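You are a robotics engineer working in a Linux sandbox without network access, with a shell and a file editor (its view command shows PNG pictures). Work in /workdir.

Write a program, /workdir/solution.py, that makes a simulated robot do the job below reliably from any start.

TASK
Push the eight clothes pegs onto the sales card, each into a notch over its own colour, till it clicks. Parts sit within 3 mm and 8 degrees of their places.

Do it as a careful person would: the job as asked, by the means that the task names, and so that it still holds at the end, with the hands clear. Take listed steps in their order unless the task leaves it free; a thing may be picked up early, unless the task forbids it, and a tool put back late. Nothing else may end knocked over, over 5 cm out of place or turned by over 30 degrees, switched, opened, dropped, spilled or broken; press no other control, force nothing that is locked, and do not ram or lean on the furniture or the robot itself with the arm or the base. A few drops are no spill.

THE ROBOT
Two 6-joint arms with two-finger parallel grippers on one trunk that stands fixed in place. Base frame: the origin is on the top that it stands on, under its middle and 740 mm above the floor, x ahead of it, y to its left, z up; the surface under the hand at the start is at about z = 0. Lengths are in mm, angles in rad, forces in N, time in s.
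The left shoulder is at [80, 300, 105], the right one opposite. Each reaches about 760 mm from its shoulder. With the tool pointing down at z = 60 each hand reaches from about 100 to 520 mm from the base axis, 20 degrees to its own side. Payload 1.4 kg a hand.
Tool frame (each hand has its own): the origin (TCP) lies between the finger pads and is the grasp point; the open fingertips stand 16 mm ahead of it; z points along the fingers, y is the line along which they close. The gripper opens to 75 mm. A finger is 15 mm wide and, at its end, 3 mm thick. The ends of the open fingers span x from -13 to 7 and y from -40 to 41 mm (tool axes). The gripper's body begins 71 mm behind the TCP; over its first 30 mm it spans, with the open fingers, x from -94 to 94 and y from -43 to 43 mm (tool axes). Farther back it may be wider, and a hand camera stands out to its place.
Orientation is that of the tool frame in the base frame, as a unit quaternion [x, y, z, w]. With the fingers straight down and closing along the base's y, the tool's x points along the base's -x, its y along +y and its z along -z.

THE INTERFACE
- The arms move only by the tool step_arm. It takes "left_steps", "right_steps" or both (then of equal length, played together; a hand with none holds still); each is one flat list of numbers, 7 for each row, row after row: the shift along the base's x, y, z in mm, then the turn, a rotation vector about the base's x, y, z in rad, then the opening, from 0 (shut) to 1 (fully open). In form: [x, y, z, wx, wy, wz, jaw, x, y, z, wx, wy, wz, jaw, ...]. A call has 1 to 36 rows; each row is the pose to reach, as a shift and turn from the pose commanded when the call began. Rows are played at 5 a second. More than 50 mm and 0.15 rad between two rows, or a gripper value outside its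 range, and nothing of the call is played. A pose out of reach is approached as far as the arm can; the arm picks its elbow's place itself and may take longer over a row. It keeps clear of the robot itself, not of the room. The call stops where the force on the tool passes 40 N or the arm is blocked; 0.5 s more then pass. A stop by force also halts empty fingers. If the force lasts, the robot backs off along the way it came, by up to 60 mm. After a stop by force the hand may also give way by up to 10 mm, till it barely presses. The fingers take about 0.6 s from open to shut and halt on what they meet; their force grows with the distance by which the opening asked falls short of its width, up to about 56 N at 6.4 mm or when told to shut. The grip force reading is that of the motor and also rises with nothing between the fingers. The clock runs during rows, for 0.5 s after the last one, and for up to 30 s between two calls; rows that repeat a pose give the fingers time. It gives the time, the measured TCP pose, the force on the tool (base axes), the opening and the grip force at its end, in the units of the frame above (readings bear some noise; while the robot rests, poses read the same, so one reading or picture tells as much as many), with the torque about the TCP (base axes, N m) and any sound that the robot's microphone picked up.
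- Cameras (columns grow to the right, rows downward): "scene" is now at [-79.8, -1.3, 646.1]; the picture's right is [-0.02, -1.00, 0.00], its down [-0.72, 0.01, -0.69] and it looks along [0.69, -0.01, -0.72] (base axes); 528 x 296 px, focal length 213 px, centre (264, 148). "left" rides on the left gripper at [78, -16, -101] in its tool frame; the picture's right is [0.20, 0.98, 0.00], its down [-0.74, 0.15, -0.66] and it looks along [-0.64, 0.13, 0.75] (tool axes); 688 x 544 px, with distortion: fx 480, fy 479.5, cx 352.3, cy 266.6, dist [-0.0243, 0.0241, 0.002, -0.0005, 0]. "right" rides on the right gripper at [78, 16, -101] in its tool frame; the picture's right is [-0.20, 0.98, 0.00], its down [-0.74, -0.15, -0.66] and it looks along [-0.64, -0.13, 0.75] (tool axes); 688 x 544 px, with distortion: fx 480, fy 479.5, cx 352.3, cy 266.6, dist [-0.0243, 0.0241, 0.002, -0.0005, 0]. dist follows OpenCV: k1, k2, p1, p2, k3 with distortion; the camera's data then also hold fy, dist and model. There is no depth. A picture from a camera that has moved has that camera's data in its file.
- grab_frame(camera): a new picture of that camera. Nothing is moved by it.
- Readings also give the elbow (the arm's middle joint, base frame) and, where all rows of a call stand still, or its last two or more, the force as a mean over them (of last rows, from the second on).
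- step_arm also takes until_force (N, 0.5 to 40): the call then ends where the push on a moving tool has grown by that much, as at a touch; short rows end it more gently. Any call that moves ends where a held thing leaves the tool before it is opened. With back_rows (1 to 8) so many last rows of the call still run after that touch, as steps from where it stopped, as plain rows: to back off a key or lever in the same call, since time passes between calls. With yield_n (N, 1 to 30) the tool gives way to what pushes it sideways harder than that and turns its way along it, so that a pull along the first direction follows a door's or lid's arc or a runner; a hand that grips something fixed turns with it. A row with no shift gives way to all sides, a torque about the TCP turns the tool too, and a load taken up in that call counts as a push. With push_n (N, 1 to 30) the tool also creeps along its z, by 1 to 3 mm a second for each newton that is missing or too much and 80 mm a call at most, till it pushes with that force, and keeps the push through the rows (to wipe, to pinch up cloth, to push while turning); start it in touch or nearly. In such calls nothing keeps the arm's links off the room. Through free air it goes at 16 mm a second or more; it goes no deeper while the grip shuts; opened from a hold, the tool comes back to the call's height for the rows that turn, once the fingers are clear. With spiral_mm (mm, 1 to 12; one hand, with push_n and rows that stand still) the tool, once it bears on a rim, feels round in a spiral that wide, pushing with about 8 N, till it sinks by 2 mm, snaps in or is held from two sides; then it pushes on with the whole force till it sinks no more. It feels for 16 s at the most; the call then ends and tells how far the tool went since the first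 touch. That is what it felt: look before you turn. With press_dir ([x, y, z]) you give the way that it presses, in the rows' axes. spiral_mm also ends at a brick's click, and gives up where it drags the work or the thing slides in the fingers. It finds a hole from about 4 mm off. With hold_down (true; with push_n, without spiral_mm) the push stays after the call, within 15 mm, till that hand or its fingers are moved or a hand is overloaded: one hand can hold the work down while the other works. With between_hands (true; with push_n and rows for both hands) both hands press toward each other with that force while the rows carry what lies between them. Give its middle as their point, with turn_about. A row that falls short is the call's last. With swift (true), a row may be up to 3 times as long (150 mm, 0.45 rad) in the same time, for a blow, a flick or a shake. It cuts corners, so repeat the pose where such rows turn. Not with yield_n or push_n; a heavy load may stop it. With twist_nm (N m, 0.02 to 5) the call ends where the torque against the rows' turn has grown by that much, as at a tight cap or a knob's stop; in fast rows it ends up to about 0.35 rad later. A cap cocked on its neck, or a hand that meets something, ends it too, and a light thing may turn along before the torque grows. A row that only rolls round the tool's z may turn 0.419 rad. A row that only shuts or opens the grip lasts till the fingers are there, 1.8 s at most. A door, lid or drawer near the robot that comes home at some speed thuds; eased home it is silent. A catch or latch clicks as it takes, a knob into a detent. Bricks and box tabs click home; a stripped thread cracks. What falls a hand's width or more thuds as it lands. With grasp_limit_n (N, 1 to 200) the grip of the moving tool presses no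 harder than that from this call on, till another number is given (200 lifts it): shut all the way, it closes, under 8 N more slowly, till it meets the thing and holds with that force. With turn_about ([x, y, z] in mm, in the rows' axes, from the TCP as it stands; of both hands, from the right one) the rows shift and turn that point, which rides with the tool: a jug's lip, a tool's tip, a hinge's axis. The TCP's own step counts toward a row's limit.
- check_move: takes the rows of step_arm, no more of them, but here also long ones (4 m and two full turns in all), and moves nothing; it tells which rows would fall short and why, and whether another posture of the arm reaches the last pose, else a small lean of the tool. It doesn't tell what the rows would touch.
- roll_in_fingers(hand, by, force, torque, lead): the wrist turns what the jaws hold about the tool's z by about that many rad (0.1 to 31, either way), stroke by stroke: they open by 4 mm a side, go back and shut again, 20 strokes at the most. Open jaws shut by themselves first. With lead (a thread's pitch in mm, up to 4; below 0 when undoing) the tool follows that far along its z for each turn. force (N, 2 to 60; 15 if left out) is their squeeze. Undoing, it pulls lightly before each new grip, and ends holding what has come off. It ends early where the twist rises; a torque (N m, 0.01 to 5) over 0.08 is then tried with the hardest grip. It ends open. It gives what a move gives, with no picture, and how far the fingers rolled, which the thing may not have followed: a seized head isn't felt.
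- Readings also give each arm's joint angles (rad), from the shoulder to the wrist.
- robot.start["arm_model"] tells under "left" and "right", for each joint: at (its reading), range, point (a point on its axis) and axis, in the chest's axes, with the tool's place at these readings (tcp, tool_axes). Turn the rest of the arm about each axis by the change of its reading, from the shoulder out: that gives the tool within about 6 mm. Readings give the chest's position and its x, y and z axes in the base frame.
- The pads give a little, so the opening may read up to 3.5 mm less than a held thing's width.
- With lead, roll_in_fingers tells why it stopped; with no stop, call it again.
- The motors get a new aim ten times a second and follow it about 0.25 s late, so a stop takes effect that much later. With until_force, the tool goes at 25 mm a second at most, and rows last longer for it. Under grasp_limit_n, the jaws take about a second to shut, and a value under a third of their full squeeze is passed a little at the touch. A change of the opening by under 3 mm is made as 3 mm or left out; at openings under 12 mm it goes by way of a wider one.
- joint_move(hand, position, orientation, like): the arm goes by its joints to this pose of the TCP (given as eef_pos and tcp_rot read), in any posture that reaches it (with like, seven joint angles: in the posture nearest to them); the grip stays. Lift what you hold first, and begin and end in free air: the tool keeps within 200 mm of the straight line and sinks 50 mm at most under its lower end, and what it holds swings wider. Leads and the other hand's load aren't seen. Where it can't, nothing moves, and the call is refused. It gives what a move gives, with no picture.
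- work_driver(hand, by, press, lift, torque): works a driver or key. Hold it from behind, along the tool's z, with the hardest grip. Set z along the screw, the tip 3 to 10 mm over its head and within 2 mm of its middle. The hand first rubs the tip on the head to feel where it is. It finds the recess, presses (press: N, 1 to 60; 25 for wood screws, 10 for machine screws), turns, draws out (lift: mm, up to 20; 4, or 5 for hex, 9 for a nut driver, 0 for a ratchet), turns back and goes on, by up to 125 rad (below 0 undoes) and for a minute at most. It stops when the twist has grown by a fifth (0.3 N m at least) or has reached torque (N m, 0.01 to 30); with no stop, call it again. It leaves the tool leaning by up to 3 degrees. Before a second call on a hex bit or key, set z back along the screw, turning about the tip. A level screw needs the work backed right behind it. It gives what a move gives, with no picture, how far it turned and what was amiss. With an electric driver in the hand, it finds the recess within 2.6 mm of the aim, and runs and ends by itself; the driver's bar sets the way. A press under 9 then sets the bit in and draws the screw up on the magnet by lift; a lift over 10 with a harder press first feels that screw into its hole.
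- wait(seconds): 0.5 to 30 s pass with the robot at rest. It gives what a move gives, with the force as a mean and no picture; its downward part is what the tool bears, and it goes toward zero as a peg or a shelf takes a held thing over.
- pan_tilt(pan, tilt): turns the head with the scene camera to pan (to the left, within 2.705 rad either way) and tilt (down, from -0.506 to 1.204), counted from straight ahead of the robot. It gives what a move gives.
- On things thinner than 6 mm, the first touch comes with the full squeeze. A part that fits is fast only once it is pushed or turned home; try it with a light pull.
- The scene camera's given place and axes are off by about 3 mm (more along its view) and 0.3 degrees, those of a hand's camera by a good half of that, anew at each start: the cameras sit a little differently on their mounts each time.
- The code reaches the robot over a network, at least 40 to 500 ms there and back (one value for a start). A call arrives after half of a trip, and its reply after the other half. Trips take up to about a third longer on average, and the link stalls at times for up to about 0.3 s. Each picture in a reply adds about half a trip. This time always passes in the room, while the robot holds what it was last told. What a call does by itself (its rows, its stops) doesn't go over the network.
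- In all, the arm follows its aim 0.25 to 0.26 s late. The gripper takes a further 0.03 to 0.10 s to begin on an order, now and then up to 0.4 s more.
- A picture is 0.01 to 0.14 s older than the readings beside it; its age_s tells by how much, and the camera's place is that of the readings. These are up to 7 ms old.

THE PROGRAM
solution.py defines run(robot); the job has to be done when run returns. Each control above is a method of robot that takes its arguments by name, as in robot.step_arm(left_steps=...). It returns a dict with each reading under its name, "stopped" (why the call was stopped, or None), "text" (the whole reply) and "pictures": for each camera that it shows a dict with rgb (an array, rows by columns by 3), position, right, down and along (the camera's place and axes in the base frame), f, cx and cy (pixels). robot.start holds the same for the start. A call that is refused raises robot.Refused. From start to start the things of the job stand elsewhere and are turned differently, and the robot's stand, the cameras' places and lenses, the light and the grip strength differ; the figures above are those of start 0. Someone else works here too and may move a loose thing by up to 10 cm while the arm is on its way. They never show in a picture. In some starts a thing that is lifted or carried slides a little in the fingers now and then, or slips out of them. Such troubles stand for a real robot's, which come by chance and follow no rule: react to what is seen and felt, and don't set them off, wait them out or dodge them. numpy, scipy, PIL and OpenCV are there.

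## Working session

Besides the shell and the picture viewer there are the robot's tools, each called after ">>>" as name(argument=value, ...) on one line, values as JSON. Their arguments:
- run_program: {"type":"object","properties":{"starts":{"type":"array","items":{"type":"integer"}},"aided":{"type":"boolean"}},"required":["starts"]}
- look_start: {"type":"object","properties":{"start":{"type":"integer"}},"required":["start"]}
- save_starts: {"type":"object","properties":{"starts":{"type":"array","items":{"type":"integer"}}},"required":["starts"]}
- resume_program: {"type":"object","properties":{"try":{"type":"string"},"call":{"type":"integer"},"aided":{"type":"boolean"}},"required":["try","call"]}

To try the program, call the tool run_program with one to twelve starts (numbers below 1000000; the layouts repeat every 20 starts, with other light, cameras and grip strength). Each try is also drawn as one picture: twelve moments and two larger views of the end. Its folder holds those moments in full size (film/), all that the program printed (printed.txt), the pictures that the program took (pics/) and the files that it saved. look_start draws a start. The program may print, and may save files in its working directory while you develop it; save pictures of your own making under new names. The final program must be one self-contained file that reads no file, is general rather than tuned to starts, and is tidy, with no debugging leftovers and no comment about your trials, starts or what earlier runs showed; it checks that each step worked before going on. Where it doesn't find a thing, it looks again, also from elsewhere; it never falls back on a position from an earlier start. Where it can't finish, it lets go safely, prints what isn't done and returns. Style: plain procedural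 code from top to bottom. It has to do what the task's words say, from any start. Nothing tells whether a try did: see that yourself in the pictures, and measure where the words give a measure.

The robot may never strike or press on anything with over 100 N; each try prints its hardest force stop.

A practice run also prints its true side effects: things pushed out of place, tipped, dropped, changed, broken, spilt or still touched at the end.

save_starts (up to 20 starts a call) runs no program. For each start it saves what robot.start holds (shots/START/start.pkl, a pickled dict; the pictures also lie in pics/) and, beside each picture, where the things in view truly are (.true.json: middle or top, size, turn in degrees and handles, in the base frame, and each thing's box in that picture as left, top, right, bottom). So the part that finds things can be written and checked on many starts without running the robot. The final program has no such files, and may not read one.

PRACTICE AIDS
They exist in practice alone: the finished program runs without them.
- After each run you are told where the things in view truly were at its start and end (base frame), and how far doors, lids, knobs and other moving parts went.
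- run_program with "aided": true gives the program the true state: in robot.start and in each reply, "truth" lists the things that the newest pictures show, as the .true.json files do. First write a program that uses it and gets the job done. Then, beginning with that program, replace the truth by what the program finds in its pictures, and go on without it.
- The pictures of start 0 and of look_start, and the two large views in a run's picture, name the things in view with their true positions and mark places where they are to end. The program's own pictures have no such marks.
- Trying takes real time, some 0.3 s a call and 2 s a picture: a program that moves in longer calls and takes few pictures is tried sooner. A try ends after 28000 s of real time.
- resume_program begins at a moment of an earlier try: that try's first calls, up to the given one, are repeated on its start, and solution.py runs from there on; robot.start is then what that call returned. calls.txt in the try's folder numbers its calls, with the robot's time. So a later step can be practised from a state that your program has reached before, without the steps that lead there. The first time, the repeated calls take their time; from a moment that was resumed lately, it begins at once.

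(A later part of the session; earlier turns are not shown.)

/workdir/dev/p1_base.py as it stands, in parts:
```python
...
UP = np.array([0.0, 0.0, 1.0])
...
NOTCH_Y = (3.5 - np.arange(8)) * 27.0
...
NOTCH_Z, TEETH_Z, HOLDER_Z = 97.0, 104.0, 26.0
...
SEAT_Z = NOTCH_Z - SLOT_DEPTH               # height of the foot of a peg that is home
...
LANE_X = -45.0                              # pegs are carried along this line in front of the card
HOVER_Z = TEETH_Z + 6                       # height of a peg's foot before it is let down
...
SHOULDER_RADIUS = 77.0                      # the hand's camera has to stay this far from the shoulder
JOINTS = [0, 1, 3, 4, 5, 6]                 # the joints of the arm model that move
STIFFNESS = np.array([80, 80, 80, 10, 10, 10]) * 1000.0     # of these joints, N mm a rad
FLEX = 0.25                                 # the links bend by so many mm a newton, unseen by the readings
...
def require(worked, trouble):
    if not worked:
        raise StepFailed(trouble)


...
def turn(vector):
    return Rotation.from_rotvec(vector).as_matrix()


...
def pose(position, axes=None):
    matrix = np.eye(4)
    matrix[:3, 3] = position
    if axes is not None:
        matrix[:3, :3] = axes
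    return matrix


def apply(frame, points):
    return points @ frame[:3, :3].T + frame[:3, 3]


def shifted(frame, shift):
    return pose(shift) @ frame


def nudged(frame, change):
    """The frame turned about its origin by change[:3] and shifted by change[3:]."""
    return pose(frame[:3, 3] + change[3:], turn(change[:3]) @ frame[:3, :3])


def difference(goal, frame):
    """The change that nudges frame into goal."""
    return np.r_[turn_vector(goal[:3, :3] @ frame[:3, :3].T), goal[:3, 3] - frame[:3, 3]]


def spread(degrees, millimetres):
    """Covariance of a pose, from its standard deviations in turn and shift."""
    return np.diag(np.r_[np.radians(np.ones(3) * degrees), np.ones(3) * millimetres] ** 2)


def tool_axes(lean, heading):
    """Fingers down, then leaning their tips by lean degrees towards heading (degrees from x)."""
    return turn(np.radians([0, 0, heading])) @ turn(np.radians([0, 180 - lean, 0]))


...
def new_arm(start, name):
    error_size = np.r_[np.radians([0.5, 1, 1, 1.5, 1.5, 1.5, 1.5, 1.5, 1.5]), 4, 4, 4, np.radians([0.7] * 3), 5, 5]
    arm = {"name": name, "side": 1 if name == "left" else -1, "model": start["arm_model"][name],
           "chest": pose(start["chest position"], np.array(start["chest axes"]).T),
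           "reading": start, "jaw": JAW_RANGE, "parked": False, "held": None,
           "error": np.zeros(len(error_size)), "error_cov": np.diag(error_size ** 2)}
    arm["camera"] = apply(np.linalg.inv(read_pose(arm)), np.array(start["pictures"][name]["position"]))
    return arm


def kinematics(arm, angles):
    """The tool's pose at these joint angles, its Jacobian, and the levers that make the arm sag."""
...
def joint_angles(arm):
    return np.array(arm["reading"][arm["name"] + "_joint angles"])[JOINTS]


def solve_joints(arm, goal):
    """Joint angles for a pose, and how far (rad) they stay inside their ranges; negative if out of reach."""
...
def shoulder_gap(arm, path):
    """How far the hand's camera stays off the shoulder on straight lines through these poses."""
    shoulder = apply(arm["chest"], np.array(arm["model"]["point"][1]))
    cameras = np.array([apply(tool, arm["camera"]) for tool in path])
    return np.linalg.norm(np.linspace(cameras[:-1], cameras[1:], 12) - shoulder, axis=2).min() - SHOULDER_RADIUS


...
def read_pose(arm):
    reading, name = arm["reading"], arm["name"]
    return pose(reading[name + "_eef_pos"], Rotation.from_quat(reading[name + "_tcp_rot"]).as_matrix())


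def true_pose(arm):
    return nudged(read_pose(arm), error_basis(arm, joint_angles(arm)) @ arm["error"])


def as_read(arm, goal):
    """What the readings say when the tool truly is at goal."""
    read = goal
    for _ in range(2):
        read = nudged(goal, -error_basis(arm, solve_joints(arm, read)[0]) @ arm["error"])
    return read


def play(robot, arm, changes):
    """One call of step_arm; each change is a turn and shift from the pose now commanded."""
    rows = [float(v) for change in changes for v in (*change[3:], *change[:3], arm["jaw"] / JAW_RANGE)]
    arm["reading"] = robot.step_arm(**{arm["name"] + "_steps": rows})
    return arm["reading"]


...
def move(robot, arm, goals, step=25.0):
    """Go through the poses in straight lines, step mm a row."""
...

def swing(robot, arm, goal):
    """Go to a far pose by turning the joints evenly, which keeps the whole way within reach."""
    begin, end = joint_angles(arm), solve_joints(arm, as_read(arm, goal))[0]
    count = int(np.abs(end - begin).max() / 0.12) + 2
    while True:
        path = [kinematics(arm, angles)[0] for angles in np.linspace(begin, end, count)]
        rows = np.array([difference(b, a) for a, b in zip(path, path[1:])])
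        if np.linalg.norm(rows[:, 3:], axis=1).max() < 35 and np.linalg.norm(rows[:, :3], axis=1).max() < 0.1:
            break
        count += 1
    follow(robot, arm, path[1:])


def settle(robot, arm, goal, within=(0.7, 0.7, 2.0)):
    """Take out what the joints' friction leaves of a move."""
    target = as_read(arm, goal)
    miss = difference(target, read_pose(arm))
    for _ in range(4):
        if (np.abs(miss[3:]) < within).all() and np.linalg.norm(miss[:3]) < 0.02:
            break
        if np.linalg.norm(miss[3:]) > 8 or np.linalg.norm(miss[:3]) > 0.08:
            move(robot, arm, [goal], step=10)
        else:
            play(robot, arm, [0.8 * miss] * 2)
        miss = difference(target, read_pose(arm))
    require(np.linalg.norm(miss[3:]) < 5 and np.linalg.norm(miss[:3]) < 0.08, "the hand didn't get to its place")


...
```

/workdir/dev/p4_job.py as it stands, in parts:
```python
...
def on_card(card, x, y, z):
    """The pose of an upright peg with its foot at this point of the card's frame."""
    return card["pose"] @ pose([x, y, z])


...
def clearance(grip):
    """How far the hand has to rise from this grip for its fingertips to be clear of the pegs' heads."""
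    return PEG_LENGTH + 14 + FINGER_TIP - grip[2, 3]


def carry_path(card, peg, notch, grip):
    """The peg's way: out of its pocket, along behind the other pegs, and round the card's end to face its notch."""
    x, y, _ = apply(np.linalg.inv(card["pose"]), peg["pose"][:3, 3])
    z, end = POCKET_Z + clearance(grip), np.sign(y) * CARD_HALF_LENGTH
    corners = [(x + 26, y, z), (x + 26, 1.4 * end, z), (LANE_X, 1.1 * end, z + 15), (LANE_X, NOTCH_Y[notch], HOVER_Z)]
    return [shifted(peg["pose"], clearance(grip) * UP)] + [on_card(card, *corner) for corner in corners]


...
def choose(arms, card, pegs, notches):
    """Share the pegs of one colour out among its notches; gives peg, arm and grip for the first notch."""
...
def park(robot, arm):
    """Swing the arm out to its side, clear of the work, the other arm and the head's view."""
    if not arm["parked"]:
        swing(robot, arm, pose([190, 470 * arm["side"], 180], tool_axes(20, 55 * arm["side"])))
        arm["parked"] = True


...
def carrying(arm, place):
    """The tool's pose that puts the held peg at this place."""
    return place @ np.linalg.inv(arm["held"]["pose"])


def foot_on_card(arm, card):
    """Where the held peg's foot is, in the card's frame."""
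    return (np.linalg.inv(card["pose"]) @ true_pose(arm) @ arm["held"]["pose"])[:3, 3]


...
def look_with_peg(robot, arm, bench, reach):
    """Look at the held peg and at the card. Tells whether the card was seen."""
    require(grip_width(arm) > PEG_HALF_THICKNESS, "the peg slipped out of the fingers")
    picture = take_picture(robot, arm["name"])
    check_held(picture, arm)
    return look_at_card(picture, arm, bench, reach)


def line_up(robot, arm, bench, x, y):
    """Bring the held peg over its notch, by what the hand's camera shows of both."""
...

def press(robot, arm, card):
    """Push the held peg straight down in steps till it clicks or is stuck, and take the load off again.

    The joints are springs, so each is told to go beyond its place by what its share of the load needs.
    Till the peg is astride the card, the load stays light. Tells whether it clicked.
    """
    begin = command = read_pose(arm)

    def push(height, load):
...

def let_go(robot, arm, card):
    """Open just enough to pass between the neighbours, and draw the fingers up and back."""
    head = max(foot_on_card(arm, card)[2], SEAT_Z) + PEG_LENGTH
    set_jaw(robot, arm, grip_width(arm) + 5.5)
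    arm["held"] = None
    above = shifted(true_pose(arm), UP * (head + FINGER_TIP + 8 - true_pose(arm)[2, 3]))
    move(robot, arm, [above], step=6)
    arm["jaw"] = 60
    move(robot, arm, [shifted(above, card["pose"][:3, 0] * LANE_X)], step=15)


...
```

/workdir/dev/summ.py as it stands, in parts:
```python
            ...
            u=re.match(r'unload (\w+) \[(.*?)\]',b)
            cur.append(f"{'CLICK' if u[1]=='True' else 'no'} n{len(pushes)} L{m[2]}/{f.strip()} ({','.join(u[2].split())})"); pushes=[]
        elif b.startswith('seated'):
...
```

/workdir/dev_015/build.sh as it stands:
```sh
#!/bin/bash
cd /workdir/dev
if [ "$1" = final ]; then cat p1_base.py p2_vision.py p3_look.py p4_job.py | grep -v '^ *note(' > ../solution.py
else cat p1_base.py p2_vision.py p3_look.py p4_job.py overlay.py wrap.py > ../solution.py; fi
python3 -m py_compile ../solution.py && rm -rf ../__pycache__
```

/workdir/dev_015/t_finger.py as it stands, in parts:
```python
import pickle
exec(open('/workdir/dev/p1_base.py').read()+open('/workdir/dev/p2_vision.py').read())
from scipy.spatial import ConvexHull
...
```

View /tmp/g.png

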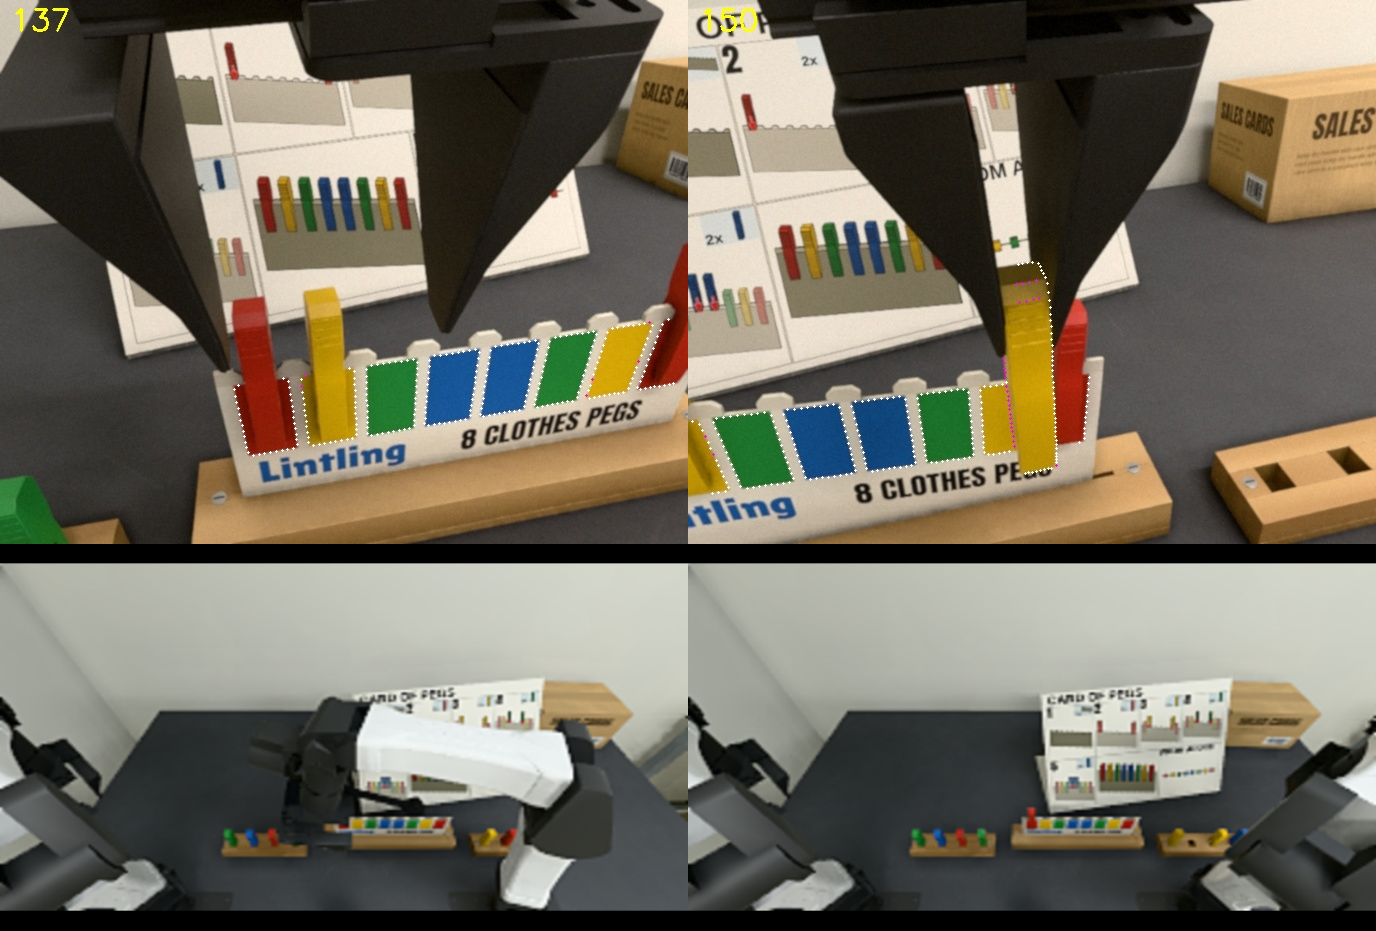

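```bash
cd /workdir; python3 - <<'E'
def sub(path, old, new):
    s=open(path).read(); assert s.count(old)==1,(path,old,s.count(old)); open(path,'w').write(s.replace(old,new))
def between(path, a, b, new):
    s=open(path).read(); i=s.index(a); j=s.index(b,i); open(path,'w').write(s[:i]+new+s[j:])
p='dev/p1_base.py'
between(p,'def swing(','def settle(','''def swing(robot, arm, goal):
    """Go to a far pose in an arch that keeps off the shoulder; the wrist turns evenly, so it stays in range."""
    first, last = joint_angles(arm), solve_joints(arm, as_read(arm, goal))[0]
    begin, end = (kinematics(arm, angles)[0][:3, 3] - arm["shoulder"] for angles in (first, last))
    nearest = min(200, np.linalg.norm(begin[:2]), np.linalg.norm(end[:2]))
    angles, path = first.copy(), [read_pose(arm)]
    for share in (1 - np.cos(np.linspace(0, np.pi, 150)[1:])) / 2:
        point = begin + share * (end - begin) + UP * 90 * np.sqrt(share * (1 - share))
        point[:2] *= max(1, nearest / np.linalg.norm(point[:2]))
        angles[3:] = (first + share * (last - first))[3:]
        for _ in range(2):
            tool, jacobian, _ = kinematics(arm, angles)
            angles[:3] += np.linalg.solve(jacobian[3:, :3], arm["shoulder"] + point - tool[:3, 3])
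        change = difference(tool, path[-1])
        if np.linalg.norm(change[3:]) > 22 or np.linalg.norm(change[:3]) > 0.08 or share == 1:
            path.append(tool)
    follow(robot, arm, path[1:])


''')
sub(p,'''    shoulder = apply(arm["chest"], np.array(arm["model"]["point"][1]))
    cameras = np.array([apply(tool, arm["camera"]) for tool in path])
    return np.linalg.norm(np.linspace(cameras[:-1], cameras[1:], 12) - shoulder, axis=2).min() - SHOULDER_RADIUS
''','''    cameras = np.array([apply(tool, arm["camera"]) for tool in path]) - arm["shoulder"]
    return np.linalg.norm(np.linspace(cameras[:-1], cameras[1:], 12), axis=2).min() - SHOULDER_RADIUS
''')
sub(p,'''    arm["camera"] = apply(''','''    arm["shoulder"] = apply(arm["chest"], np.array(arm["model"]["point"][1]))
    arm["camera"] = apply(''')
E
cat > dev/t_path.py <<'E'
import pickle,json,time,sys,glob
def note(*a):pass
exec(''.join(open(f'/workdir/dev/{n}.py').read() for n in ('p1_base','p2_vision','p3_look','p4_job')))
np.set_printoptions(precision=0,suppress=True)
P=dict(zip((318,276,234,192,-192,-234,-276,-318),(2,3,0,2,1,0,1,3)))
log=[]
def follow(robot,arm,path):
    prev=read_pose(arm)
    for t in path:
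        d=difference(t,prev); assert np.linalg.norm(d[3:])<50 and np.linalg.norm(d[:3])<0.15,d
        log.extend((tag,arm['name'],nudged(prev,d*s)) for s in (.33,.66,1)); prev=t
    setpose(arm,path[-1])
def setpose(arm,t):
    a=solve_joints(arm,t)[0]; r=dict(arm['reading']); n=arm['name']
    r[n+'_eef_pos']=t[:3,3]; r[n+'_tcp_rot']=Rotation.from_matrix(t[:3,:3]).as_quat(); j=np.zeros(7); j[JOINTS]=a; r[n+'_joint angles']=j; arm['reading']=r
def boxdist(p,lo,hi): return np.linalg.norm(np.maximum(0,np.maximum(lo-p,p-hi)),axis=-1).min()
HAND=np.array([(x,y,18) for x in (-5,5) for y in (-33,-10,10,33)]+[(x,y,-71) for x in (-45,0,45) for y in (-45,45)]+[(x,y,-30) for x in (-20,15) for y in (-40,40)]+[(-45,0,-130),(-45,0,-180)])
seen=set()
for s in range(20):
    d=pickle.load(open(f'/workdir/shots/{s}/start.pkl','rb'))
    T=json.load(open(f'/workdir/shots/{s}/pics/000_scene.true.json'))['things']
    c=[t for t in T if t['name']=='sales card'][0]['centre']; lf=[t for t in T if t['name']=='leaflet'][0]
    cx,cy=c[:2]; arms=[new_arm(d,h) for h in ('left','right')]; log.clear()
    card={'pose':pose([cx,cy,0]),'colours':[0,1,2,3,3,2,1,0]}
    pegs=[{'colour':k,'pose':pose([cx-20,cy+y,6]),'y':y} for y,k in P.items()]
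    tag='start'
    for arm in arms:
        x,y,z=read_pose(arm)[:3,3]; move(None,arm,[pose([x-30,y,max(z,165)],tool_axes(12,0))]); park(None,arm)
    first=set()
    for colour in range(4):
        notches=[n for n in range(8) if card['colours'][n]==colour]
        while notches:
            peg,arm,grip=choose(arms,card,[p for p in pegs if p['colour']==colour],notches); n=notches.pop(0); pegs=[p for p in pegs if p is not peg]
            tag=f'park{n}'
            for o in arms:
                if o is not arm: park(None,o)
            arm['parked']=False
            if arm['name'] not in first:
                first.add(arm['name']); tag=f'first{n}'; swing(None,arm,on_card(card,LANE_X-10,NOTCH_Y[n],HOVER_Z)@grip)
            tag=f'topeg{n}'; swing(None,arm,shifted(peg['pose']@grip,(clearance(grip)+5)*UP))
            tag=f'carry{n}'; move(None,arm,[w@grip for w in carry_path(card,peg,n,grip)])
            tag=f'card{n}'; move(None,arm,[on_card(card,0,NOTCH_Y[n],z)@grip for z in (HOVER_Z,SEAT_Z,SEAT_Z+34)]+[on_card(card,LANE_X,NOTCH_Y[n],SEAT_Z+34)@grip])
    tag='end'
    for arm in arms: park(None,arm)
    L=pose([*lf['centre'][:2],0],turn(UP*np.radians(lf['yaw']+90))); Li=np.linalg.inv(L)
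    best={}
    def rec(k,v,t):
        if k not in best or v<best[k][0]: best[k]=(round(v),t)
    for t,name,tool in log:
        arm=arms[name=='right']; pts=apply(tool,HAND); cam=apply(tool,arm['camera'])
        q=apply(Li,pts); face=np.array([-265,0,170.])/np.hypot(265,170)
        df=(q-[-96.5,0,0])@face; dy=np.abs(q[:,1])-210; dz=q[:,2]-265
        rec('leaf',np.maximum(np.maximum(df,dy),dz).min(),t)
        if t[:4] not in ('carr','card'):
            rec('card',boxdist(np.r_[pts,[cam-25*UP]],np.array([cx-8,cy-112,0]),np.array([cx+8,cy+112,133])),t)
            for sg in (1,-1): rec('rack',boxdist(pts,np.array([cx-28,cy+sg*255-70,0]),np.array([cx-12,cy+sg*255+70,78])),t)
        rec('gap',np.linalg.norm(cam-arm['shoulder'])-77,t)
    print(s,cx,cy,best,len(log)//3)
E
python3 dev/t_path.py
```

```text
0 260.0 0.0 {'leaf': (107, 'start'), 'card': (13, 'topeg5'), 'rack': (18, 'topeg0'), 'gap': (55, 'carry7')} 516
1 310.0 0.0 {'leaf': (75, 'start'), 'card': (23, 'topeg5'), 'rack': (18, 'topeg0'), 'gap': (51, 'carry3')} 433
2 210.0 -100.0 {'leaf': (62, 'start'), 'card': (13, 'park2'), 'rack': (18, 'topeg6'), 'gap': (22, 'carry3')} 640
3 310.0 -50.0 {'leaf': (136, 'carry5'), 'card': (14, 'topeg3'), 'rack': (18, 'topeg0'), 'gap': (53, 'carry6')} 449
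4 310.0 -50.0 {'leaf': (98, 'start'), 'card': (14, 'topeg3'), 'rack': (18, 'topeg0'), 'gap': (53, 'carry6')} 449
5 310.0 0.0 {'leaf': (91, 'start'), 'card': (23, 'topeg5'), 'rack': (18, 'topeg0'), 'gap': (52, 'carry4')} 433
6 260.0 -50.0 {'leaf': (81, 'carry6'), 'card': (13, 'park2'), 'rack': (18, 'topeg0'), 'gap': (74, 'carry7')} 505
7 260.0 0.0 {'leaf': (51, 'carry4'), 'card': (13, 'topeg5'), 'rack': (18, 'topeg0'), 'gap': (55, 'carry7')} 516
8 310.0 -100.0 {'leaf': (85, 'start'), 'card': (8, 'topeg5'), 'rack': (18, 'topeg0'), 'gap': (53, 'carry7')} 514
9 210.0 -100.0 {'leaf': (41, 'start'), 'card': (13, 'park2'), 'rack': (18, 'topeg0'), 'gap': (16, 'carry4')} 588
10 310.0 -150.0 {'leaf': (132, 'carry2'), 'card': (10, 'topeg5'), 'rack': (18, 'topeg7'), 'gap': (51, 'carry7')} 534
11 310.0 0.0 {'leaf': (90, 'start'), 'card': (23, 'topeg5'), 'rack': (18, 'topeg0'), 'gap': (51, 'carry3')} 433
12 310.0 -50.0 {'leaf': (130, 'start'), 'card': (14, 'topeg3'), 'rack': (18, 'topeg0'), 'gap': (53, 'carry6')} 449
13 310.0 -50.0 {'leaf': (99, 'start'), 'card': (14, 'topeg3'), 'rack': (18, 'topeg0'), 'gap': (53, 'carry6')} 449
14 260.0 -100.0 {'leaf': (68, 'start'), 'card': (5, 'topeg5'), 'rack': (18, 'topeg0'), 'gap': (34, 'carry4')} 662
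15 310.0 -100.0 {'leaf': (66, 'start'), 'card': (8, 'topeg5'), 'rack': (18, 'topeg0'), 'gap': (54, 'topeg2')} 514
16 260.0 50.0 {'leaf': (75, 'start'), 'card': (13, 'park7'), 'rack': (18, 'topeg0'), 'gap': (51, 'carry2')} 517
17 310.0 -100.0 {'leaf': (82, 'start'), 'card': (8, 'topeg5'), 'rack': (18, 'topeg0'), 'gap': (53, 'carry7')} 514
18 260.0 -100.0 {'leaf': (90, 'start'), 'card': (5, 'topeg5'), 'rack': (18, 'topeg0'), 'gap': (34, 'carry4')} 662
19 310.0 -50.0 {'leaf': (103, 'start'), 'card': (14, 'topeg3'), 'rack': (18, 'topeg0'), 'gap': (53, 'carry6')} 449
```

```bash
cd /workdir; cat > dev/edit.py <<'E'
def sub(path, old, new):
    path='/workdir/dev/'+path
    s=open(path).read(); assert s.count(old)==1,(path,old,s.count(old)); open(path,'w').write(s.replace(old,new))
def between(path, a, b, new):
    path='/workdir/dev/'+path
    s=open(path).read(); i=s.index(a); j=s.index(b,i) if b else len(s); open(path,'w').write(s[:i]+new+s[j:])
E
cd dev; python3 - <<'E'
from edit import *
sub('p1_base.py','UP * 90 * np.sqrt','UP * 120 * np.sqrt')
p='p4_job.py'
between(p,'def press(','def let_go(','''def press(robot, arm, card, most):
    """Push the held peg straight down in steps, with most newtons at the end, and take the load off again.

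    The joints are springs, so each is told to go beyond its place by what its share of the load needs.
    Gives "clicked", "stuck" (astride the card) or "missed" (on top of the card, or beside it).
    """
    aim = command = read_pose(arm)
    line = foot_on_card(arm, card)

    def push(height, load):
        nonlocal command
        angles = solve_joints(arm, shifted(aim, UP * (height - aim[2, 3])))[0]
        levers = kinematics(arm, angles)[1][5]
        change = difference(kinematics(arm, angles - load * levers / STIFFNESS)[0], command)
        command = nudged(command, change)
        count = int(max(np.linalg.norm(change[3:]) / 15, np.linalg.norm(change[:3]) / 0.05)) + 2
        play(robot, arm, [change * min(1, (i + 1) / count) for i in range(count + 2)])
        return load + (read_pose(arm)[2, 3] - height) / (levers ** 2 / STIFFNESS).sum()

    give = (kinematics(arm, joint_angles(arm))[1][5] ** 2 / STIFFNESS).sum()      # mm a newton
    load, outcome = 0.0, "missed" if line[2] > NOTCH_Z else "stuck"
    for _ in range(40):
        load = max(0.0, push(read_pose(arm)[2, 3] - np.clip(3 * give, 5, 8), load))
        reading, foot = arm["reading"], foot_on_card(arm, card) + load * FLEX * UP
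        felt = reading.get(arm["name"] + "_mean force", reading[arm["name"] + "_force"])[2]
        note("push", foot_on_card(arm, card), round(load, 1), reading.get(arm["name"] + "_mean force"))
        if any(sound in reading.get("heard", "") for sound in ("snap", "click")):
            outcome = "clicked"
        elif load > 6 and SEAT_Z < foot[2] < NOTCH_Z - 7:
            outcome = "stuck"
        blocked = load > 5 and foot[2] > NOTCH_Z - 5
        if outcome == "clicked" or reading["stopped"] or blocked or max(load, felt - 3) > most or foot[2] < SEAT_Z - 8:
            break
        if load < 8:
            aim = shifted(aim, card["pose"][:3, :3] @ ((line - foot) * [0.6 * (foot[2] > NOTCH_Z), 0.6, 0]))
    if not reading["stopped"]:
        push(read_pose(arm)[2, 3] + load * FLEX, 0)
    note("unload", outcome, foot_on_card(arm, card), arm["reading"][arm["name"] + "_force"])
    return outcome


def put_on_card(robot, arm, bench, notch):
    """From in front of its notch, set the held peg astride the card and push it. Tells whether it clicked.

    A peg that is astride isn't pulled up again, since the card would come out of its holder with it.
    """
    card, y = bench["card"], NOTCH_Y[notch]
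    card["cov"] = spread((0.01, 1, 0.01), 0.01)
    if not look_with_peg(robot, arm, bench, 16):
        move(robot, arm, [carrying(arm, on_card(card, LANE_X - 25, y, HOVER_Z))], step=10)
        require(look_with_peg(robot, arm, bench, 20), "the hand's camera doesn't show the card")
    move(robot, arm, [carrying(arm, on_card(card, -20, y, HOVER_Z))], step=10)
    look_with_peg(robot, arm, bench, 4)
    for aside in (1, 3.5, -1.5, 6, -4, 1):
        line_up(robot, arm, bench, aside, y)
        note("enter", aside)
        outcome = press(robot, arm, card, 26)
        if outcome != "missed":
            break
        move(robot, arm, [shifted(true_pose(arm), UP * (HOVER_Z + 4 - foot_on_card(arm, card)[2]))], step=6)
    require(outcome != "missed", "the peg doesn't go onto the card")
    for along in (0, 3, -3):
        if outcome == "stuck":
            look_with_peg(robot, arm, bench, 6)
            slide = y + along - foot_on_card(arm, card)[1]
            note("* slide", slide)
            move(robot, arm, [shifted(true_pose(arm), card["pose"][:3, 1] * np.clip(slide, -7, 7))], step=2)
            outcome = press(robot, arm, card, 33)
    return outcome == "clicked"


''')
sub('summ.py','''{'CLICK' if u[1]=='True' else 'no'}''','{u[1].upper()}')
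sub('t_path.py','for y in (-33,-10,10,33)','for y in (-20,20)')
E
cd ..; python3 dev/t_path.py | cut -d"{" -f2 | cut -d, -f3-8 | sort | uniq; dev/build.sh
```

```text
 'card': (11, 'topeg5'), 'rack': (18, 'topeg6'), 'gap': (34, 'carry4')} 675
 'card': (14, 'topeg5'), 'rack': (18, 'topeg0'), 'gap': (53, 'carry7')} 528
 'card': (14, 'topeg5'), 'rack': (18, 'topeg0'), 'gap': (54, 'carry7')} 528
 'card': (16, 'topeg5'), 'rack': (18, 'topeg7'), 'gap': (51, 'carry7')} 547
 'card': (20, 'park2'), 'rack': (18, 'topeg3'), 'gap': (22, 'carry3')} 654
 'card': (20, 'park2'), 'rack': (18, 'topeg4'), 'gap': (16, 'carry4')} 600
 'card': (21, 'park7'), 'rack': (18, 'topeg7'), 'gap': (51, 'carry2')} 533
 'card': (21, 'topeg1'), 'rack': (18, 'topeg0'), 'gap': (74, 'carry7')} 520
 'card': (21, 'topeg5'), 'rack': (18, 'topeg0'), 'gap': (55, 'carry7')} 528
 'card': (22, 'topeg3'), 'rack': (18, 'topeg0'), 'gap': (53, 'carry6')} 464
 'card': (30, 'topeg6'), 'rack': (18, 'topeg0'), 'gap': (51, 'carry3')} 451
 'card': (30, 'topeg6'), 'rack': (18, 'topeg0'), 'gap': (52, 'carry4')} 451
```

>>> run_program(starts=[21,22,23,27,28,29,30,34], aided=true)

```text
start 21: the program ran to its end; ended at 519 s after 324 calls; force stops 0; side effects: none; picture: runs/017_start21/film.png
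truly, at the start (base frame, mm): clothes peg middle [290.0, 234.0, 42.0], turned -90.0 degrees; clothes peg middle [290.0, -192.0, 42.0], turned -90.0 degrees; clothes peg middle [290.0, 318.0, 42.0], turned -90.0 degrees; clothes peg middle [290.0, -318.0, 42.0], turned -90.0 degrees; clothes peg middle [290.0, 276.0, 42.0], turned -90.0 degrees; clothes peg middle [290.0, 192.0, 42.0], turned -90.0 degrees; clothes peg middle [290.0, -276.0, 42.0], turned -90.0 degrees; clothes peg middle [290.0, -234.0, 42.0], turned -90.0 degrees; leaflet middle [508.0, 26.0, 133.0], turned -100.0 degrees; sales card middle [310.0, 0.0, 55.0], turned -90.0 degrees; sales card carton middle [680.0, -520.0, 70.0], turned -93.0 degrees
truly, at the end (base frame, mm): clothes peg middle [310.0, 95.0, 97.0], turned -90.0 degrees; clothes peg middle [310.0, 67.0, 97.0], turned -90.0 degrees; clothes peg middle [310.0, 40.0, 97.0], turned -91.0 degrees; clothes peg middle [310.0, -14.0, 98.0], turned -89.0 degrees; clothes peg middle [310.0, 14.0, 97.0], turned -92.0 degrees; clothes peg middle [310.0, -41.0, 97.0], turned -92.0 degrees; clothes peg middle [310.0, -67.0, 97.0], turned -89.0 degrees; clothes peg middle [310.0, -95.0, 97.0], turned -89.0 degrees

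start 22: the program ran to its end; ended at 129 s after 72 calls; force stops 0; side effects: red peg is still touched; picture: runs/017_start22/film.png
truly, at the start (base frame, mm): clothes peg middle [190.0, 134.0, 42.0], turned -90.0 degrees; clothes peg middle [190.0, -292.0, 42.0], turned -90.0 degrees; clothes peg middle [190.0, 218.0, 42.0], turned -90.0 degrees; clothes peg middle [190.0, 176.0, 42.0], turned -90.0 degrees; clothes peg middle [190.0, 92.0, 42.0], turned -90.0 degrees; clothes peg middle [190.0, -376.0, 42.0], turned -90.0 degrees; clothes peg middle [190.0, -334.0, 42.0], turned -90.0 degrees; leaflet middle [403.0, -240.0, 133.0], turned -81.0 degrees; sales card middle [210.0, -100.0, 55.0], turned -90.0 degrees; sales card carton middle [580.0, -620.0, 70.0], turned -93.0 degrees
truly, at the end (base frame, mm): clothes peg middle [210.0, -194.0, 152.0], turned -90.0 degrees; clothes peg middle [190.0, -292.0, 42.0], turned -90.0 degrees; clothes peg middle [190.0, -418.0, 42.0], turned -90.0 degrees; clothes peg middle [190.0, -376.0, 42.0], turned -90.0 degrees; clothes peg middle [212.0, -6.0, 97.0], turned -90.0 degrees; sales card middle [211.0, -100.0, 55.0], turned -90.0 degrees; leaflet middle [403.0, -240.0, 133.0], turned -81.0 degrees; sales card carton middle [580.0, -620.0, 70.0], turned -93.0 degrees
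notch 7 the hand didn't get to its place

start 23: the program ran to its end; ended at 436 s after 327 calls; force stops 0; side effects: none; picture: runs/017_start23/film.png
truly, at the start (base frame, mm): clothes peg middle [290.0, 184.0, 42.0], turned -90.0 degrees; clothes peg middle [290.0, -242.0, 42.0], turned -90.0 degrees; clothes peg middle [290.0, 268.0, 42.0], turned -90.0 degrees; clothes peg middle [290.0, -368.0, 42.0], turned -90.0 degrees; clothes peg middle [290.0, 226.0, 42.0], turned -90.0 degrees; clothes peg middle [290.0, 142.0, 42.0], turned -90.0 degrees; clothes peg middle [290.0, -326.0, 42.0], turned -90.0 degrees; clothes peg middle [290.0, -284.0, 42.0], turned -90.0 degrees; leaflet middle [605.0, -189.0, 133.0], turned -80.0 degrees; sales card middle [310.0, -50.0, 55.0], turned -90.0 degrees; sales card carton middle [680.0, -570.0, 70.0], turned -93.0 degrees
truly, at the end (base frame, mm): clothes peg middle [312.0, 45.0, 97.0], turned -90.0 degrees; clothes peg middle [312.0, 18.0, 97.0], turned -90.0 degrees; clothes peg middle [312.0, -10.0, 97.0], turned -90.0 degrees; clothes peg middle [312.0, -64.0, 97.0], turned -91.0 degrees; clothes peg middle [312.0, -37.0, 97.0], turned -90.0 degrees; clothes peg middle [312.0, -91.0, 97.0], turned -90.0 degrees; clothes peg middle [312.0, -118.0, 97.0], turned -90.0 degrees; clothes peg middle [312.0, -144.0, 97.0], turned -91.0 degrees

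start 27: the program ran to its end; ended at 518 s after 336 calls; force stops 0; side effects: none; picture: runs/017_start27/film.png
truly, at the start (base frame, mm): clothes peg middle [240.0, 234.0, 42.0], turned -90.0 degrees; clothes peg middle [240.0, -192.0, 42.0], turned -90.0 degrees; clothes peg middle [240.0, 318.0, 42.0], turned -90.0 degrees; clothes peg middle [240.0, -318.0, 42.0], turned -90.0 degrees; clothes peg middle [240.0, 276.0, 42.0], turned -90.0 degrees; clothes peg middle [240.0, 192.0, 42.0], turned -90.0 degrees; clothes peg middle [240.0, -276.0, 42.0], turned -90.0 degrees; clothes peg middle [240.0, -234.0, 42.0], turned -90.0 degrees; leaflet middle [436.0, 58.0, 133.0], turned -99.0 degrees; sales card middle [260.0, 0.0, 55.0], turned -90.0 degrees; sales card carton middle [630.0, -520.0, 70.0], turned -93.0 degrees
truly, at the end (base frame, mm): clothes peg middle [262.0, 95.0, 97.0], turned -91.0 degrees; clothes peg middle [262.0, -67.0, 97.0], turned -88.0 degrees; clothes peg middle [262.0, -40.0, 97.0], turned -90.0 degrees; clothes peg middle [262.0, -15.0, 97.0], turned -89.0 degrees; clothes peg middle [262.0, 13.0, 97.0], turned -90.0 degrees; clothes peg middle [262.0, 41.0, 97.0], turned -92.0 degrees; clothes peg middle [262.0, 68.0, 97.0], turned -90.0 degrees; clothes peg middle [262.0, -95.0, 97.0], turned -90.0 degrees

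start 28: the program ran to its end; ended at 647 s after 351 calls; force stops 1, the hardest at 40 N; side effects: none; picture: runs/017_start28/film.png
truly, at the start (base frame, mm): clothes peg middle [290.0, 134.0, 42.0], turned -90.0 degrees; clothes peg middle [290.0, -292.0, 42.0], turned -90.0 degrees; clothes peg middle [290.0, 218.0, 42.0], turned -90.0 degrees; clothes peg middle [290.0, 176.0, 42.0], turned -90.0 degrees; clothes peg middle [290.0, 92.0, 42.0], turned -90.0 degrees; clothes peg middle [290.0, -376.0, 42.0], turned -90.0 degrees; clothes peg middle [290.0, -334.0, 42.0], turned -90.0 degrees; sales card middle [310.0, -100.0, 55.0], turned -90.0 degrees; leaflet middle [518.0, -88.0, 133.0], turned -86.0 degrees; sales card carton middle [680.0, -620.0, 70.0], turned -93.0 degrees
truly, at the end (base frame, mm): clothes peg middle [308.0, -5.0, 97.0], turned -90.0 degrees; clothes peg middle [308.0, -168.0, 97.0], turned -89.0 degrees; clothes peg middle [308.0, -59.0, 97.0], turned -92.0 degrees; clothes peg middle [308.0, -114.0, 97.0], turned -89.0 degrees; clothes peg middle [308.0, -87.0, 97.0], turned -91.0 degrees; clothes peg middle [308.0, -141.0, 98.0], turned -90.0 degrees; clothes peg middle [308.0, -33.0, 97.0], turned -88.0 degrees; clothes peg middle [308.0, -195.0, 97.0], turned -90.0 degrees; sales card middle [309.0, -100.0, 55.0], turned -90.0 degrees
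notch 3 clicked True home False

start 29: the program ran to its end; ended at 198 s after 122 calls; force stops 0; side effects: none; picture: runs/017_start29/film.png
truly, at the start (base frame, mm): clothes peg middle [190.0, 134.0, 42.0], turned -90.0 degrees; clothes peg middle [190.0, -292.0, 42.0], turned -90.0 degrees; clothes peg middle [190.0, 218.0, 42.0], turned -90.0 degrees; clothes peg middle [190.0, 176.0, 42.0], turned -90.0 degrees; clothes peg middle [190.0, 92.0, 42.0], turned -90.0 degrees; clothes peg middle [190.0, -376.0, 42.0], turned -90.0 degrees; clothes peg middle [190.0, -334.0, 42.0], turned -90.0 degrees; leaflet middle [492.0, 7.0, 133.0], turned -78.0 degrees; sales card carton middle [580.0, -620.0, 70.0], turned -93.0 degrees; sales card middle [210.0, -100.0, 55.0], turned -90.0 degrees
truly, at the end (base frame, mm): clothes peg middle [210.0, -195.0, 97.0], turned -90.0 degrees; clothes peg middle [190.0, -292.0, 42.0], turned -90.0 degrees; clothes peg middle [190.0, 218.0, 42.0], turned -90.0 degrees; clothes peg middle [190.0, -418.0, 42.0], turned -90.0 degrees; clothes peg middle [190.0, 176.0, 42.0], turned -90.0 degrees; clothes peg middle [190.0, 92.0, 42.0], turned -90.0 degrees; clothes peg middle [210.0, -34.0, 97.0], turned -90.0 degrees; clothes peg middle [210.0, -6.0, 97.0], turned -90.0 degrees; sales card middle [210.0, -100.0, 55.0], turned -90.0 degrees; leaflet middle [492.0, 7.0, 133.0], turned -78.0 degrees
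notch 6 the hand's camera doesn't show the peg

start 30: the program ran to its end; ended at 501 s after 313 calls; force stops 0; side effects: none; picture: runs/017_start30/film.png
truly, at the start (base frame, mm): clothes peg middle [290.0, 84.0, 42.0], turned -90.0 degrees; clothes peg middle [290.0, -342.0, 42.0], turned -90.0 degrees; clothes peg middle [290.0, 168.0, 42.0], turned -90.0 degrees; clothes peg middle [290.0, 126.0, 42.0], turned -90.0 degrees; clothes peg middle [290.0, 42.0, 42.0], turned -90.0 degrees; clothes peg middle [290.0, -384.0, 42.0], turned -90.0 degrees; sales card middle [310.0, -150.0, 55.0], turned -90.0 degrees; leaflet middle [588.0, -141.0, 133.0], turned -82.0 degrees
truly, at the end (base frame, mm): clothes peg middle [310.0, -56.0, 97.0], turned -90.0 degrees; clothes peg middle [310.0, -219.0, 97.0], turned -89.0 degrees; clothes peg middle [310.0, -110.0, 97.0], turned -91.0 degrees; clothes peg middle [309.0, -164.0, 97.0], turned -90.0 degrees; clothes peg middle [309.0, -138.0, 98.0], turned -89.0 degrees; clothes peg middle [310.0, -191.0, 97.0], turned -89.0 degrees; clothes peg middle [310.0, -84.0, 97.0], turned -90.0 degrees; clothes peg middle [310.0, -246.0, 97.0], turned -89.0 degrees; sales card middle [310.0, -150.0, 55.0], turned -90.0 degrees

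start 34: the program ran to its end; ended at 27 s after 11 calls; force stops 0; side effects: none; picture: runs/017_start34/film.png
truly, at the start (base frame, mm): clothes peg middle [240.0, 134.0, 42.0], turned -90.0 degrees; clothes peg middle [240.0, -292.0, 42.0], turned -90.0 degrees; clothes peg middle [240.0, 218.0, 42.0], turned -90.0 degrees; clothes peg middle [240.0, 176.0, 42.0], turned -90.0 degrees; clothes peg middle [240.0, 92.0, 42.0], turned -90.0 degrees; clothes peg middle [240.0, -376.0, 42.0], turned -90.0 degrees; clothes peg middle [240.0, -334.0, 42.0], turned -90.0 degrees; leaflet middle [515.0, -131.0, 133.0], turned -93.0 degrees; sales card middle [260.0, -100.0, 55.0], turned -90.0 degrees; sales card carton middle [630.0, -620.0, 70.0], turned -93.0 degrees
truly, at the end (base frame, mm): clothes peg middle [240.0, 134.0, 42.0], turned -90.0 degrees; clothes peg middle [240.0, -292.0, 42.0], turned -90.0 degrees; clothes peg middle [240.0, 218.0, 42.0], turned -90.0 degrees; clothes peg middle [240.0, -418.0, 42.0], turned -90.0 degrees; clothes peg middle [240.0, 176.0, 42.0], turned -90.0 degrees; clothes peg middle [240.0, 92.0, 42.0], turned -90.0 degrees; clothes peg middle [240.0, -376.0, 42.0], turned -90.0 degrees; clothes peg middle [240.0, -334.0, 42.0], turned -90.0 degrees; sales card middle [260.0, -100.0, 55.0], turned -90.0 degrees; leaflet middle [515.0, -131.0, 133.0], turned -93.0 degrees
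notch 0 the hand's camera doesn't show the peg
```

```bash
cd /workdir; python3 dev/summ.py runs/017_start{21,23,27,28,30} | sed 's/CLICKED/C/g; s/ nolook[0-9/]*/ -/g'; for s in 22 29 34; do echo "## $s"; tail -9 runs/017_start$s/notes.txt | cut -c1-250; done
```

```text
## runs/017_start21
[6] 0l A18 e(0.7,0.2,-0.8)t1 x=1 C n13 L15.2/14.95 (-0.3,95.3,64.5) seat32/40(0.1,0.8,0.1)
[45] 7r A18 e(4.9,0.6,-1.2)t3 x=1 C n12 L15.0/14.39 (0.1,-94.8,60.5) seat39/40(0.1,-0.1,0.1)
[89] 1r A34 e(1.1,0.0,-2.3)t2 x=1 C n18 L22.4/23.14 (3.,67.8,58.8) seat36/44(0.,-0.5,0.6)
[132] 6r A18 e(3.3,0.5,-1.3)t2 x=1 C n14 L20.7/21.95 (-0.5,-65.9,61.4) seat39/48(0.1,0.1,0.2)
[174] 2l A18 e(1.7,1.0,-1.8)t1 x=1 C n12 L15.0/15.06 (-0.4,39.8,61.2) seat31/41(0.1,0.5,0.2)
[210] 5l A30 e(1.5,0.7,-3.9)t3 x=1 C n11 L11.6/13.93 (4.5,-41.7,57.7) seat37/41(0.1,0.3,0.2)
[244] 3l A22 e(1.4,1.0,-1.2)t1 x=1 C n13 L19.0/19.54 (-0.1,14.1,60.9) seat30/41(0.,0.7,0.3)
[282] 4r A18 e(3.8,0.2,-3.0)t2 x=1 C n12 L14.6/12.66 (0.8,-14.5,59.3) seat39/41(0.,-0.4,0.8)
## runs/017_start23
[6] 0l A18 e(0.5,0.2,-0.1)t1 x=1 C n12 L15.4/14.95 (-0.2,95.7,60.8) seat38/41(0.,0.6,0.5)
[41] 7r A18 e(7.8,-1.7,0.4)t3 x=1 MISSED n4 L5.7/6.06 (1.1,-93.4,97.4) e(8.1,-1.7,0.3)t4 x=3.5 C n14 L18.4/18.93 (4.7,-95.1,62.8) seat37/40(0.1,0.3,0.)
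[91] 1r A22 e(1.1,-0.7,-0.4)t1 x=1 C n14 L20.8/21.82 (0.6,68.,61.4) seat41/44(0.1,-0.1,0.2)
[134] 6r A18 e(1.2,0.1,-0.7)t0 x=1 C n15 L20.2/21.12 (0.1,-68.9,63.5) seat40/49(0.,-0.4,0.2)
[172] 2l A22 e(0.8,0.0,-0.8)t1 x=1 C n13 L17.4/17.36 (0.4,41.2,61.1) seat31/40(0.1,0.4,0.1)
[216] 5l B26 - e(1.5,0.7,-0.6)t1 x=1 C n13 L14.7/12.67 (-0.8,-40.1,60.7) seat38/39(0.1,-0.3,-0.3)
[249] 3l A26 e(2.5,0.2,-4.5)t2 x=1 C n12 L13.7/14.91 (3.9,13.1,57.4) seat37/40(0.1,0.1,0.2)
[287] 4r A18 e(0.3,-0.1,-1.9)t1 x=1 C n12 L12.8/14.28 (0.9,-14.3,60.) seat37/50(0.1,-0.4,0.)
## runs/017_start27
[6] 0l A18 e(1.7,0.2,-0.2)t2 x=1 C n13 L13.2/14.74 (-1.7,95.2,61.4) seat34/41(0.1,0.5,0.5)
[52] 7r A18 e(4.7,0.3,-1.1)t3 x=1 C n14 L14.3/13.61 (-0.1,-95.2,60.4) seat35/39(0.1,-0.1,-0.1)
[95] 1r B22 - e(-0.1,-1.0,-0.6)t1 x=1 C n15 L22.7/23.27 (0.8,68.9,60.6) seat39/39(-0.,0.6,-0.5)
[134] 6r A18 e(3.1,-0.9,-1.9)t4 x=1 MISSED n5 L6.5/6.41 (1.,-67.8,95.3) e(0.2,0.4,-2.1)t0 x=3.5 C n15 L18.1/18.3 (1.4,-68.2,61.3) seat38/41(0.,0.1,0.1)
[187] 2l A18 e(0.8,0.1,-1.7)t0 x=1 C n14 L17.8/15.74 (0.,42.8,59.8) seat31/41(0.,0.6,0.6)
[230] 5l B18 - e(0.3,-1.3,-1.0)t0 x=1 C n12 L16.6/17.59 (-0.2,-41.7,61.5) seat36/39(0.2,-0.3,-1.4)
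[265] 3l B18 - e(1.4,0.0,-0.6)t1 x=1 C n12 L16.2/16.24 (-0.3,13.7,60.1) seat29/32(0.1,-0.2,-0.6)
[301] 4r B18 noheld33/87 - e(-0.1,0.2,-0.8)t1 x=1 C n11 L12.6/13.18 (-0.5,-13.8,61.2) - seat23/29(0.,-0.2,0.5)
## runs/017_start28
[6] 0l A22 e(1.2,-0.1,-0.7)t1 x=1 !step_arm STOPPED: stopped in row 4 (left hand): the force on the tool passed its limit at 40 N (the readings are from after the stop); the commanded pose is now the measured one ['heard: snap', 'stopped in row 4 (left hand): the f C n14 L20.9/20.51 (-1.8,94.1,60.5) seat34/41(0.1,0.4,0.3)
[44] 7r A18 e(1.1,-0.3,-0.7)t1 x=1 C n14 L16.1/15.48 (-0.2,-94.4,60.8) seat34/41(0.1,-0.5,0.4)
[83] 1r A18 e(1.0,-0.6,-1.0)t1 x=1 C n12 L16.2/14.12 (-0.,66.2,60.) seat35/51(0.,-0.3,1.)
[124] 6r A18 e(0.5,0.3,0.6)t1 x=1 C n18 L26.6/28.35 (-0.2,-69.1,61.2) seat33/41(0.,-0.5,0.3)
[169] 2l A30 e(2.5,0.1,-2.1)t1 x=1 C n17 L20.2/21.29 (0.2,41.7,59.8) seat26/36(0.,0.5,0.2)
[211] 5r A18 e(5.1,-0.2,-2.1)t3 x=1 C n13 L15.8/13.76 (1.3,-40.5,60.1) seat36/51(0.1,-0.3,1.1)
[249] 3l A34 - e(7.7,2.1,-3.2)t3 x=1 MISSED n5 L5.5/4.31 (1.1,13.4,98.3) - e(10.0,1.1,-3.2)t3 x=3.5 C n18 L20.0/22.47 (2.8,14.2,57.4) seat18/46(0.,0.2,0.4)
[307] 4r A18 e(3.2,-1.1,-1.7)t2 x=1 C n13 L15.7/12.5 (0.2,-15.,59.3) seat31/41(0.1,-0.4,0.2)
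## runs/017_start30
[6] 0l A30 - - - e(2.1,-0.1,-0.5)t3 x=1 C n16 L20.1/20.73 (-0.6,94.3,60.4) seat33/41(0.1,-0.2,0.1)
[51] 7r A18 e(1.2,0.5,-0.8)t1 x=1 C n16 L19.1/19.88 (0.4,-94.8,61.9) seat31/41(0.1,-0.6,0.1)
[91] 1r A18 e(0.9,-0.3,-0.5)t1 x=1 C n16 L23.6/24.21 (-0.7,67.2,61.1) seat35/41(0.1,-0.6,0.2)
[134] 6r A18 e(-1.2,0.9,0.5)t1 x=1 C n18 L23.1/23.28 (0.4,-67.8,61.4) seat33/39(0.,-0.6,-0.1)
[177] 2l B30 - e(1.5,0.5,-1.2)t1 x=1 C n11 L10.3/12.69 (0.3,41.1,60.3) seat30/31(0.2,0.1,-0.4)
[208] 5r A18 e(1.7,-0.1,-1.4)t1 x=1 C n13 L10.6/10.8 (0.,-40.4,59.5) seat29/40(0.1,-0.3,-0.1)
[244] 3l B30 - e(3.6,0.8,0.2)t2 x=1 C n8 L6.2/6.63 (-1.4,12.4,62.3) seat30/33(0.1,-0.2,1.4)
[274] 4r A18 e(5.8,0.1,-1.5)t3 x=1 C n17 L22.5/22.52 (1.9,-12.5,58.9) seat33/39(0.1,-0.2,-0.7)
## 22
[60] hover miss [-0.8 -0.6 -0.6]
[60] enter 1
[61] push [ -0.4 -93.4  97.2] 0.0 [0.89, -4.26, 1.91]
[62] push [ -0.5 -93.9  95.4] 1.2 [1.5, -3.41, 4.6]
[63] push [  0.1 -94.   94.9] 2.6 [-0.83, 2.38, 1.98]
[64] push [  0.1 -94.4  94.5] 3.9 [0.42, -0.49, 5.86]
[65] push [  0.3 -94.6  93.9] 5.3 [-0.49, 1.45, 5.25]
[66] unload missed [  1.5 -95.7  96.4] [-0.2, 0.6, -1.8]
[72] FAILED the hand didn't get to its place
## 29
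[113] push [-0.1 67.  63.5] 21.1 [-0.48, 2.08, 21.66]
[114] step_arm STOPPED: None ['heard: snap']
[114] push [-0.1 67.  59.1] 21.5 [-0.58, 0.11, 21.44]
[115] unload clicked [ 0.8 67.  63.9] [-1.1, -1.8, -1.8]
[119] look right True [(53, 62)] [-0.1 -0.1 -0.1] [ 0.8 -0.2 -0.7] 
[119] seated (28, 39) [0.1 0.  0. ] [ 0.1 -0.3 -0.1]
[119] ===== 6 right [ 187.5 -292.2    6. ] B 14.0
[122] look right False [(37, 89), (0, 0)] [0. 0. 0.] [0. 0. 0.] 
[122] FAILED the hand's camera doesn't show the peg
## 34
[6] [263.2 -97.2   0. ] [0, 1, 2, 3, 3, 2, 1, 0] 8
[6] ===== 0 right [ 246.9 -335.1    6. ] B 14.0
[8] look right True [(44, 44)] [ 1.5 -2.1  0.6] [-3.4 12.   2.4] 
[11] look right True [(13, 77), (56, 70), (26, 54), (0, 0)] [-0.9 -0.   0.1] [-0.6 -3.8 -0.1] 
[11] FAILED the hand's camera doesn't show the peg
```

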